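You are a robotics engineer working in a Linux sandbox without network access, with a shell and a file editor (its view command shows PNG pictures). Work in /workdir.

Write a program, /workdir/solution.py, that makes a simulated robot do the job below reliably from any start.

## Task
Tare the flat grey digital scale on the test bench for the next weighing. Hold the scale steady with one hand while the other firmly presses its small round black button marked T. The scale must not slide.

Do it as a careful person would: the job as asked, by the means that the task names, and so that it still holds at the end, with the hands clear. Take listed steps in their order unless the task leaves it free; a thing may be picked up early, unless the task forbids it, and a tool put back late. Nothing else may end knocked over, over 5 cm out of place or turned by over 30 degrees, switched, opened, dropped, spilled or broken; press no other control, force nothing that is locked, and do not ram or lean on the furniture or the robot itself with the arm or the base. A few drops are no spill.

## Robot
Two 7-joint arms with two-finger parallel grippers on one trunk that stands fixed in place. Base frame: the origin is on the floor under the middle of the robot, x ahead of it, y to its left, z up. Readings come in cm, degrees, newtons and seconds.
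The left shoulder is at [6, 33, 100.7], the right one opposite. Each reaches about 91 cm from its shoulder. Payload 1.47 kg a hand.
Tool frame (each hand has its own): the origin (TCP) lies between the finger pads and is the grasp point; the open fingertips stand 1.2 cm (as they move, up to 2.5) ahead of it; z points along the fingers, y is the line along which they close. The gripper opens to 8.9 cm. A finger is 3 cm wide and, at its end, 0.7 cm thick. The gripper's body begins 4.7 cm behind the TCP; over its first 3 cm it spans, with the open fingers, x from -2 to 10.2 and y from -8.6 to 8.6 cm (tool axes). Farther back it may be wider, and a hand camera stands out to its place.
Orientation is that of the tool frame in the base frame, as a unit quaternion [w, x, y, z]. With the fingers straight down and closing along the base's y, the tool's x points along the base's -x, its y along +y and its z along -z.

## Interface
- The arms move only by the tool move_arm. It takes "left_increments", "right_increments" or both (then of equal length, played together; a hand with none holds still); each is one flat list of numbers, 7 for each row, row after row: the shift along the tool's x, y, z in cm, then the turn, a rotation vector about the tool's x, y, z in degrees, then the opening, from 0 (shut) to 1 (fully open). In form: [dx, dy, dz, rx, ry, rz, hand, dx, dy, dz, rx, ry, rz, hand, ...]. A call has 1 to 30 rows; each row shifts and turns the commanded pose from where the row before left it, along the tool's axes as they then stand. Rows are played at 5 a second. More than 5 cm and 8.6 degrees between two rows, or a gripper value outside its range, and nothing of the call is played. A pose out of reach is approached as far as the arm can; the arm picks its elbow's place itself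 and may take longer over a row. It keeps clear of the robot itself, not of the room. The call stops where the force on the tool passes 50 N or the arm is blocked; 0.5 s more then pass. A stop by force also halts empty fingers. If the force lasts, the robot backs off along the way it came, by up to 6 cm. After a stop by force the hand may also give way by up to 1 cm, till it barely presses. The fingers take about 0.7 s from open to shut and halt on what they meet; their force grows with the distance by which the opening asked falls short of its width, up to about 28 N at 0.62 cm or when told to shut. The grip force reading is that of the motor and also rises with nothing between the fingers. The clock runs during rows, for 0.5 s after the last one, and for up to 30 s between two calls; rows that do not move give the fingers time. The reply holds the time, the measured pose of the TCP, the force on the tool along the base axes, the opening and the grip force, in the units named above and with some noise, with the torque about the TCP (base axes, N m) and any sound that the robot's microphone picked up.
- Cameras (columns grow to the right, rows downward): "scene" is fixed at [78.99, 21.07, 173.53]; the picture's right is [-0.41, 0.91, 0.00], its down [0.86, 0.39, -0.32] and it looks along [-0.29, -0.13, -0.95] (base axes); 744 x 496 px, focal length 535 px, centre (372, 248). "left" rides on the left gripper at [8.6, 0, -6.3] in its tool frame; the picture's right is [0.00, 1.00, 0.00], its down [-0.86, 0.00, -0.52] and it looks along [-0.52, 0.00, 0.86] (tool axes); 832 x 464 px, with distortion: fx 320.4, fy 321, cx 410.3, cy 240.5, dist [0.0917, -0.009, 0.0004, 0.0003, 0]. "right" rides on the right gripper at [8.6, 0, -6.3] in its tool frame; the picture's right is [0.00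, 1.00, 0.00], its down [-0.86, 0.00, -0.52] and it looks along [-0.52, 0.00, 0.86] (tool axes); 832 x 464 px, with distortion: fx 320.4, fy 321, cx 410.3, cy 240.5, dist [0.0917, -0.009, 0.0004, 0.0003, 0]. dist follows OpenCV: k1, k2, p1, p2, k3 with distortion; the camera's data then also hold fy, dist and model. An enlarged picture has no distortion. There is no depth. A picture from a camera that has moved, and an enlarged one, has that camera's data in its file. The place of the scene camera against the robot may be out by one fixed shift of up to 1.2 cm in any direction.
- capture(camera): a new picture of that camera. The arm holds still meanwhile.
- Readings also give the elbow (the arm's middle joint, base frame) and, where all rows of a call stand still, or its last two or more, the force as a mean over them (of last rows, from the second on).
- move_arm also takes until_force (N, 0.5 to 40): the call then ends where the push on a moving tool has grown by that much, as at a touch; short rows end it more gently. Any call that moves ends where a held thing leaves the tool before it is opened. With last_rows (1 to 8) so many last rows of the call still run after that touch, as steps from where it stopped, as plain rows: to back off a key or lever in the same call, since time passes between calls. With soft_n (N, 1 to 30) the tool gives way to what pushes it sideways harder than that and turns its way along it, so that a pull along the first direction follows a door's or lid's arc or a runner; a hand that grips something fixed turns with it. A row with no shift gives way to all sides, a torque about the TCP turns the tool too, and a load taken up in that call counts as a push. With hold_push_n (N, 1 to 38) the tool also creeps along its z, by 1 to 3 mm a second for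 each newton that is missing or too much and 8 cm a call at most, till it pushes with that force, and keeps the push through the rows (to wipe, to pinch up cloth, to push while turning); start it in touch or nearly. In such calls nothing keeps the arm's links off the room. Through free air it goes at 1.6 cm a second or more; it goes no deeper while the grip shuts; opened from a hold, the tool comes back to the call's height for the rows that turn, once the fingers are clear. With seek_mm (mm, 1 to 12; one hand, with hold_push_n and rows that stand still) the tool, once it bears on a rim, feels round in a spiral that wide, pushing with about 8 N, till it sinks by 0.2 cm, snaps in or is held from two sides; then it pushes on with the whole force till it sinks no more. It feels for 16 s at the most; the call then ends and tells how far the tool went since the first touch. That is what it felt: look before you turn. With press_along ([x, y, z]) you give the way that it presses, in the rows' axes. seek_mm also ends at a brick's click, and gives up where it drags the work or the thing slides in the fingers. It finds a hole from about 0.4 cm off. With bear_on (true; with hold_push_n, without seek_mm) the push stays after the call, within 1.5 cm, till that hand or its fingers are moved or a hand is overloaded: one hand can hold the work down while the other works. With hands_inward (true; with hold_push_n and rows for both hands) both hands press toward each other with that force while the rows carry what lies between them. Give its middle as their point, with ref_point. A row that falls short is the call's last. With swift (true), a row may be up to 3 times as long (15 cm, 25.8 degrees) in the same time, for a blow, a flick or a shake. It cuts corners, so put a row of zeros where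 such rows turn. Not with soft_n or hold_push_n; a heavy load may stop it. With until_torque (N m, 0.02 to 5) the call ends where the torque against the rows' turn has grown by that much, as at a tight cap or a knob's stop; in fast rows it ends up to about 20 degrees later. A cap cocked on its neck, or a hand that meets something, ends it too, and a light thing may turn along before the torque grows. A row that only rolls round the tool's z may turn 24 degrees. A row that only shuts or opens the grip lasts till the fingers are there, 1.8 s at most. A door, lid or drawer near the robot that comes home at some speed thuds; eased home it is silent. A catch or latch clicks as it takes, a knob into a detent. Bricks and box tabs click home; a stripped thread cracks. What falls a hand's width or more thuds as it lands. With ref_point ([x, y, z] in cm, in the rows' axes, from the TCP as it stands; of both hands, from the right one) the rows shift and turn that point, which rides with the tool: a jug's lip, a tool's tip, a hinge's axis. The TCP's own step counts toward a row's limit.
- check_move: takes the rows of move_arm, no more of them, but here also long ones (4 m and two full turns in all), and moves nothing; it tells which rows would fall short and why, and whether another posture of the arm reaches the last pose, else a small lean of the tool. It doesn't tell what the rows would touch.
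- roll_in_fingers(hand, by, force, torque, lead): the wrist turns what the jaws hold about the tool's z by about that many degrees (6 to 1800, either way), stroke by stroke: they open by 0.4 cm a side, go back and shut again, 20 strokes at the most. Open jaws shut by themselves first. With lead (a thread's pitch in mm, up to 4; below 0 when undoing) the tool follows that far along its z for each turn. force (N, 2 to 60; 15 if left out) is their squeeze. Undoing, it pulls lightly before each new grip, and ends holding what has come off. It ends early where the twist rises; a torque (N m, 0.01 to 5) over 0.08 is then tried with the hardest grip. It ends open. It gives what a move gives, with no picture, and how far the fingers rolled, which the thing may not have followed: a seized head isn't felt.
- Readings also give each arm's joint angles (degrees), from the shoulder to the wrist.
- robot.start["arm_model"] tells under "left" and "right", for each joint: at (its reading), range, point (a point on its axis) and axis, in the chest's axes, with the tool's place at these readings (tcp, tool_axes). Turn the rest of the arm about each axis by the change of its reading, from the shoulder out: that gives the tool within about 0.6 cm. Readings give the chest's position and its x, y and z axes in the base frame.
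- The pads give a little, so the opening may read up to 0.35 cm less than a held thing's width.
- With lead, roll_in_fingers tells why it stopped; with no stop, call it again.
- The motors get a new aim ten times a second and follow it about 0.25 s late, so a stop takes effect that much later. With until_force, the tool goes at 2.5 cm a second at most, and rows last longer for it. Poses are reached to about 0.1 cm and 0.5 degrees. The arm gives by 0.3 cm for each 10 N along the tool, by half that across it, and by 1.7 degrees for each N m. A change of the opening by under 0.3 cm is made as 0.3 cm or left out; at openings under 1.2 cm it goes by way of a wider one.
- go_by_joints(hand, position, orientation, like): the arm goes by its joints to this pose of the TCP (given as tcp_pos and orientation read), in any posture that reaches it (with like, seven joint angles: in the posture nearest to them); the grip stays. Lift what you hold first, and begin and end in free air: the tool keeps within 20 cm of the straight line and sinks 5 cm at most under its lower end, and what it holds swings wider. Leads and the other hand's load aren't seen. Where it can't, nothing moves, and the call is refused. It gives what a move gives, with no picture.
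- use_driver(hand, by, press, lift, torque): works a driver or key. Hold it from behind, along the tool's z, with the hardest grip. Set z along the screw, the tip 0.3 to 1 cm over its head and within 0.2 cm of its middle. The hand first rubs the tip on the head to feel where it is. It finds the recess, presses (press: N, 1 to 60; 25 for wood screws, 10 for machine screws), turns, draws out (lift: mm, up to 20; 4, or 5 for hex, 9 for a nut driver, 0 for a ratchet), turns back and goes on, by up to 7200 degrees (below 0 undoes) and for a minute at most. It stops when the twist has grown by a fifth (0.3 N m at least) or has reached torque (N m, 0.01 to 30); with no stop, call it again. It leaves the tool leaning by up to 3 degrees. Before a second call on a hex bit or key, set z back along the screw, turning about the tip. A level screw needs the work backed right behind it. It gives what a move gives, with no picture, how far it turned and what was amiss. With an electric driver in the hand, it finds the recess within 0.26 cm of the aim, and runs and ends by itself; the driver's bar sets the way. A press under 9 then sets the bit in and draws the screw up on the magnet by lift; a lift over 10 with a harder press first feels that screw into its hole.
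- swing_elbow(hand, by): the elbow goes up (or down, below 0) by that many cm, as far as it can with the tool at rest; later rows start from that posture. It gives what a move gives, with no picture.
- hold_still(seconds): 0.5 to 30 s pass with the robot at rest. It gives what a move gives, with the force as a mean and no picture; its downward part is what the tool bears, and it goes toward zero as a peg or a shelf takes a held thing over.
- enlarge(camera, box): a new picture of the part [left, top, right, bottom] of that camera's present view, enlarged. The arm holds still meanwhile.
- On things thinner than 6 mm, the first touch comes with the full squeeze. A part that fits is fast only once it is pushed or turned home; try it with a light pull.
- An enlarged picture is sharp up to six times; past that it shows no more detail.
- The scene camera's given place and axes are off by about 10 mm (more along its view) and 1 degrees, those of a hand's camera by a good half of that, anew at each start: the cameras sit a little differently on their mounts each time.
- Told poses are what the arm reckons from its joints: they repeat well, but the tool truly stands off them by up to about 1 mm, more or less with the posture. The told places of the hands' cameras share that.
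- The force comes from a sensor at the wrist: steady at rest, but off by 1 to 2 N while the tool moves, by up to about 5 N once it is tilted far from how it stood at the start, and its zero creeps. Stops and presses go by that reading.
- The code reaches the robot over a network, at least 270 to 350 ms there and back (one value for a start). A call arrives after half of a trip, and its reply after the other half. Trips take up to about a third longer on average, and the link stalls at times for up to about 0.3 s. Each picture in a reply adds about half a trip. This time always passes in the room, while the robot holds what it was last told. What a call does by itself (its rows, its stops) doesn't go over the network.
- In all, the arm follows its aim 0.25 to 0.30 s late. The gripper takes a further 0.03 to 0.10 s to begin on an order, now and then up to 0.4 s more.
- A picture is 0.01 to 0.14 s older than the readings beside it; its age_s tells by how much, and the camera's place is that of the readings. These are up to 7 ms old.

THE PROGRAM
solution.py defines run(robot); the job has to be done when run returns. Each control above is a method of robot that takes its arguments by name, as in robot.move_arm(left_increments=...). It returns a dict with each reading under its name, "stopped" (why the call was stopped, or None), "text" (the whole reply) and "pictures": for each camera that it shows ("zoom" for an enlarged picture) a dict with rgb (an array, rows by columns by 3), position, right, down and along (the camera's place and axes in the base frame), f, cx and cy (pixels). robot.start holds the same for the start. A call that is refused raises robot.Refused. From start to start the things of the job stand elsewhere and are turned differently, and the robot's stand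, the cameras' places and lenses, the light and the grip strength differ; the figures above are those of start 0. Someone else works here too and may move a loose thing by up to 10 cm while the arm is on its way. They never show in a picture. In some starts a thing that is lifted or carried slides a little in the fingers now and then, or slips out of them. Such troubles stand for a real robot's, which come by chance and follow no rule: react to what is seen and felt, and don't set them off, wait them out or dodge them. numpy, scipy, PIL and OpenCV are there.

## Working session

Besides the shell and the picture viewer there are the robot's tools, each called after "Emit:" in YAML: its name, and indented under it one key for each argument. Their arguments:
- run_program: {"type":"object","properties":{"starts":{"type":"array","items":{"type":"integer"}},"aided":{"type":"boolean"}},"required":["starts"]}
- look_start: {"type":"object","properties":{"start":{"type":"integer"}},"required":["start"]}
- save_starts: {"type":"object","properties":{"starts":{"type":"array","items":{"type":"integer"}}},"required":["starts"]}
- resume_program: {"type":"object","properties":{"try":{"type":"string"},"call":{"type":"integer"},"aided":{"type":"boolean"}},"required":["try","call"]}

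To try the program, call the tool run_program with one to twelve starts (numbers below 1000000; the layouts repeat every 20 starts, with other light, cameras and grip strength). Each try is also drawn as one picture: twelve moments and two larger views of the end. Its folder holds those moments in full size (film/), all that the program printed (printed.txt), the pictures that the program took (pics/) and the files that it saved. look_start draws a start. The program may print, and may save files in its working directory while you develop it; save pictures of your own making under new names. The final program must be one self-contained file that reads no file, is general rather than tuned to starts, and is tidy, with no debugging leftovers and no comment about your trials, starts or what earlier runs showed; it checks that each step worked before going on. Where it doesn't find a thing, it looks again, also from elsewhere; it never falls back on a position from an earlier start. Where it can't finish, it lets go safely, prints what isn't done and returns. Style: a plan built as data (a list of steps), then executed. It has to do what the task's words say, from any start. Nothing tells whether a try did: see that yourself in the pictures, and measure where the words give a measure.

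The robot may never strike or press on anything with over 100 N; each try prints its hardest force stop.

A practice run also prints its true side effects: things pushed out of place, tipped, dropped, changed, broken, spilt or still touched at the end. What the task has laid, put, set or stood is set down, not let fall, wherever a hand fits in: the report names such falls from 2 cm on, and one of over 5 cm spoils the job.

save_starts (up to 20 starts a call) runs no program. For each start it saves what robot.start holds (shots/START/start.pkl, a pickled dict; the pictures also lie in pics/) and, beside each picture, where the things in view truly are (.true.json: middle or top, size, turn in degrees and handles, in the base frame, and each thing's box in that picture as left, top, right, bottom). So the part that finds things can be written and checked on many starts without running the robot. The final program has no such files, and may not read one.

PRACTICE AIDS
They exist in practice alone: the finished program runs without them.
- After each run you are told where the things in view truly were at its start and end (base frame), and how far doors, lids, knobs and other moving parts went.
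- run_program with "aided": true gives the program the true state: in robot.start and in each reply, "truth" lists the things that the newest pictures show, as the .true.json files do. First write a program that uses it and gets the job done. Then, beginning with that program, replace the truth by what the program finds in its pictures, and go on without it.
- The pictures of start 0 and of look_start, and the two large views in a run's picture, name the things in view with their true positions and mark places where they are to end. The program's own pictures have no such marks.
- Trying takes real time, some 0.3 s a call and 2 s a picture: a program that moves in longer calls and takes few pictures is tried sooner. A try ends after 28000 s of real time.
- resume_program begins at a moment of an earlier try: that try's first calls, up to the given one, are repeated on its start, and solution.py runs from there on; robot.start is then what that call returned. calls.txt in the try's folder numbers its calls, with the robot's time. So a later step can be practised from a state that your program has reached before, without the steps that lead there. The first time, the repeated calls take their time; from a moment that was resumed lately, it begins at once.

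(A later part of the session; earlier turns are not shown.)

View /workdir/pics/t1808.png

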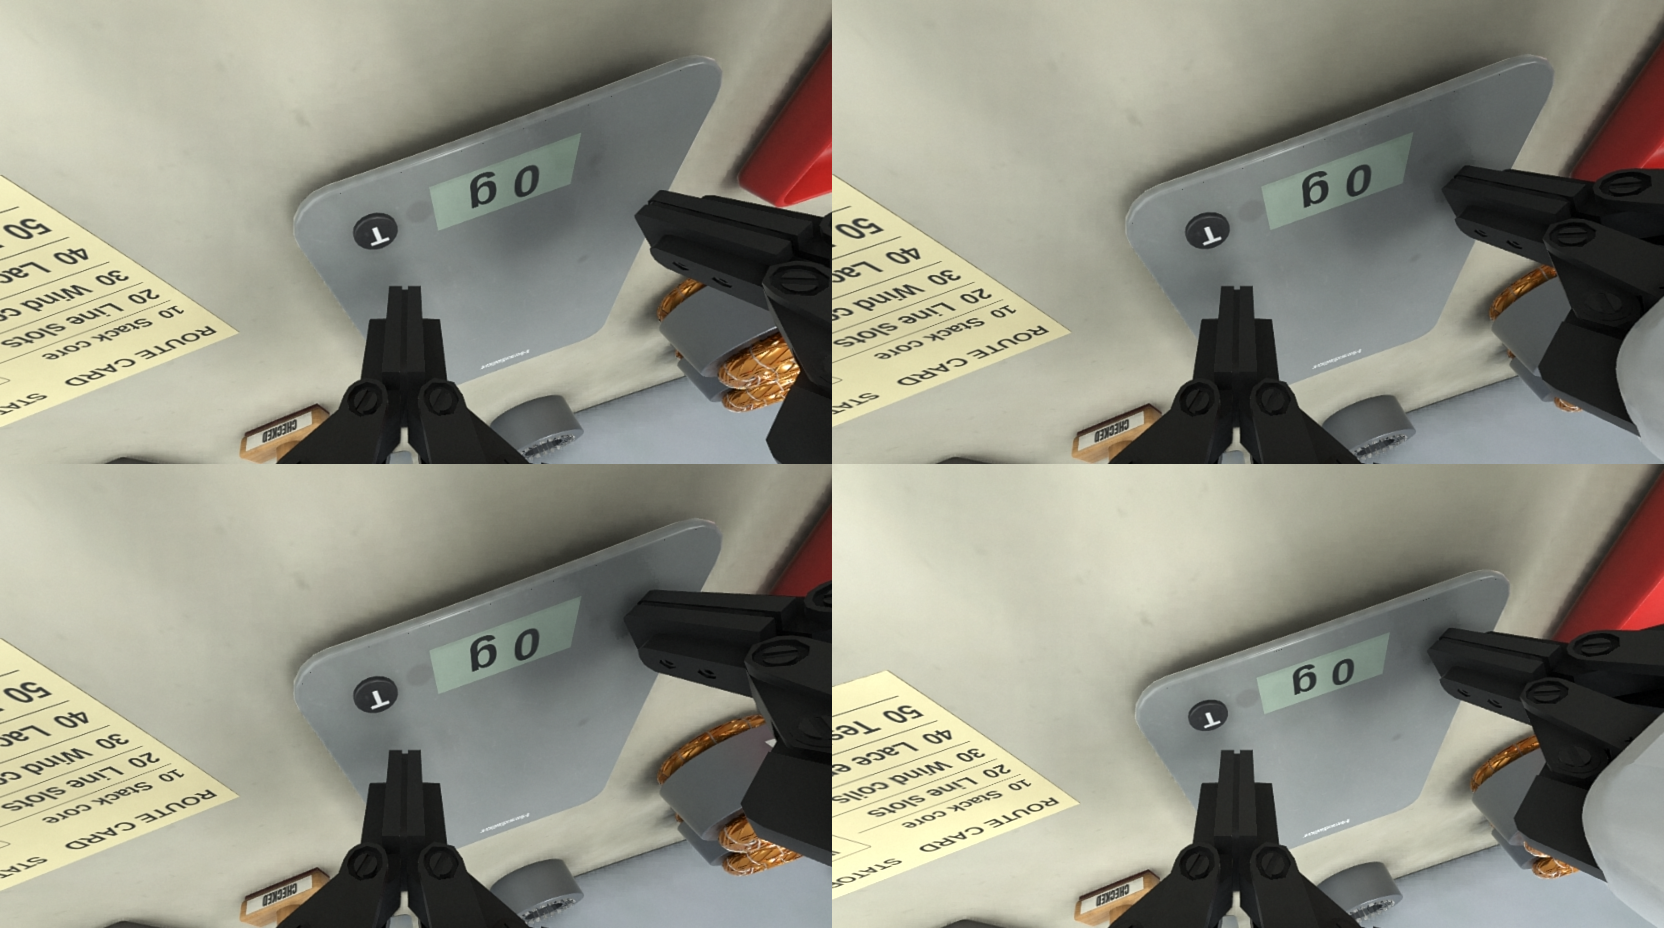

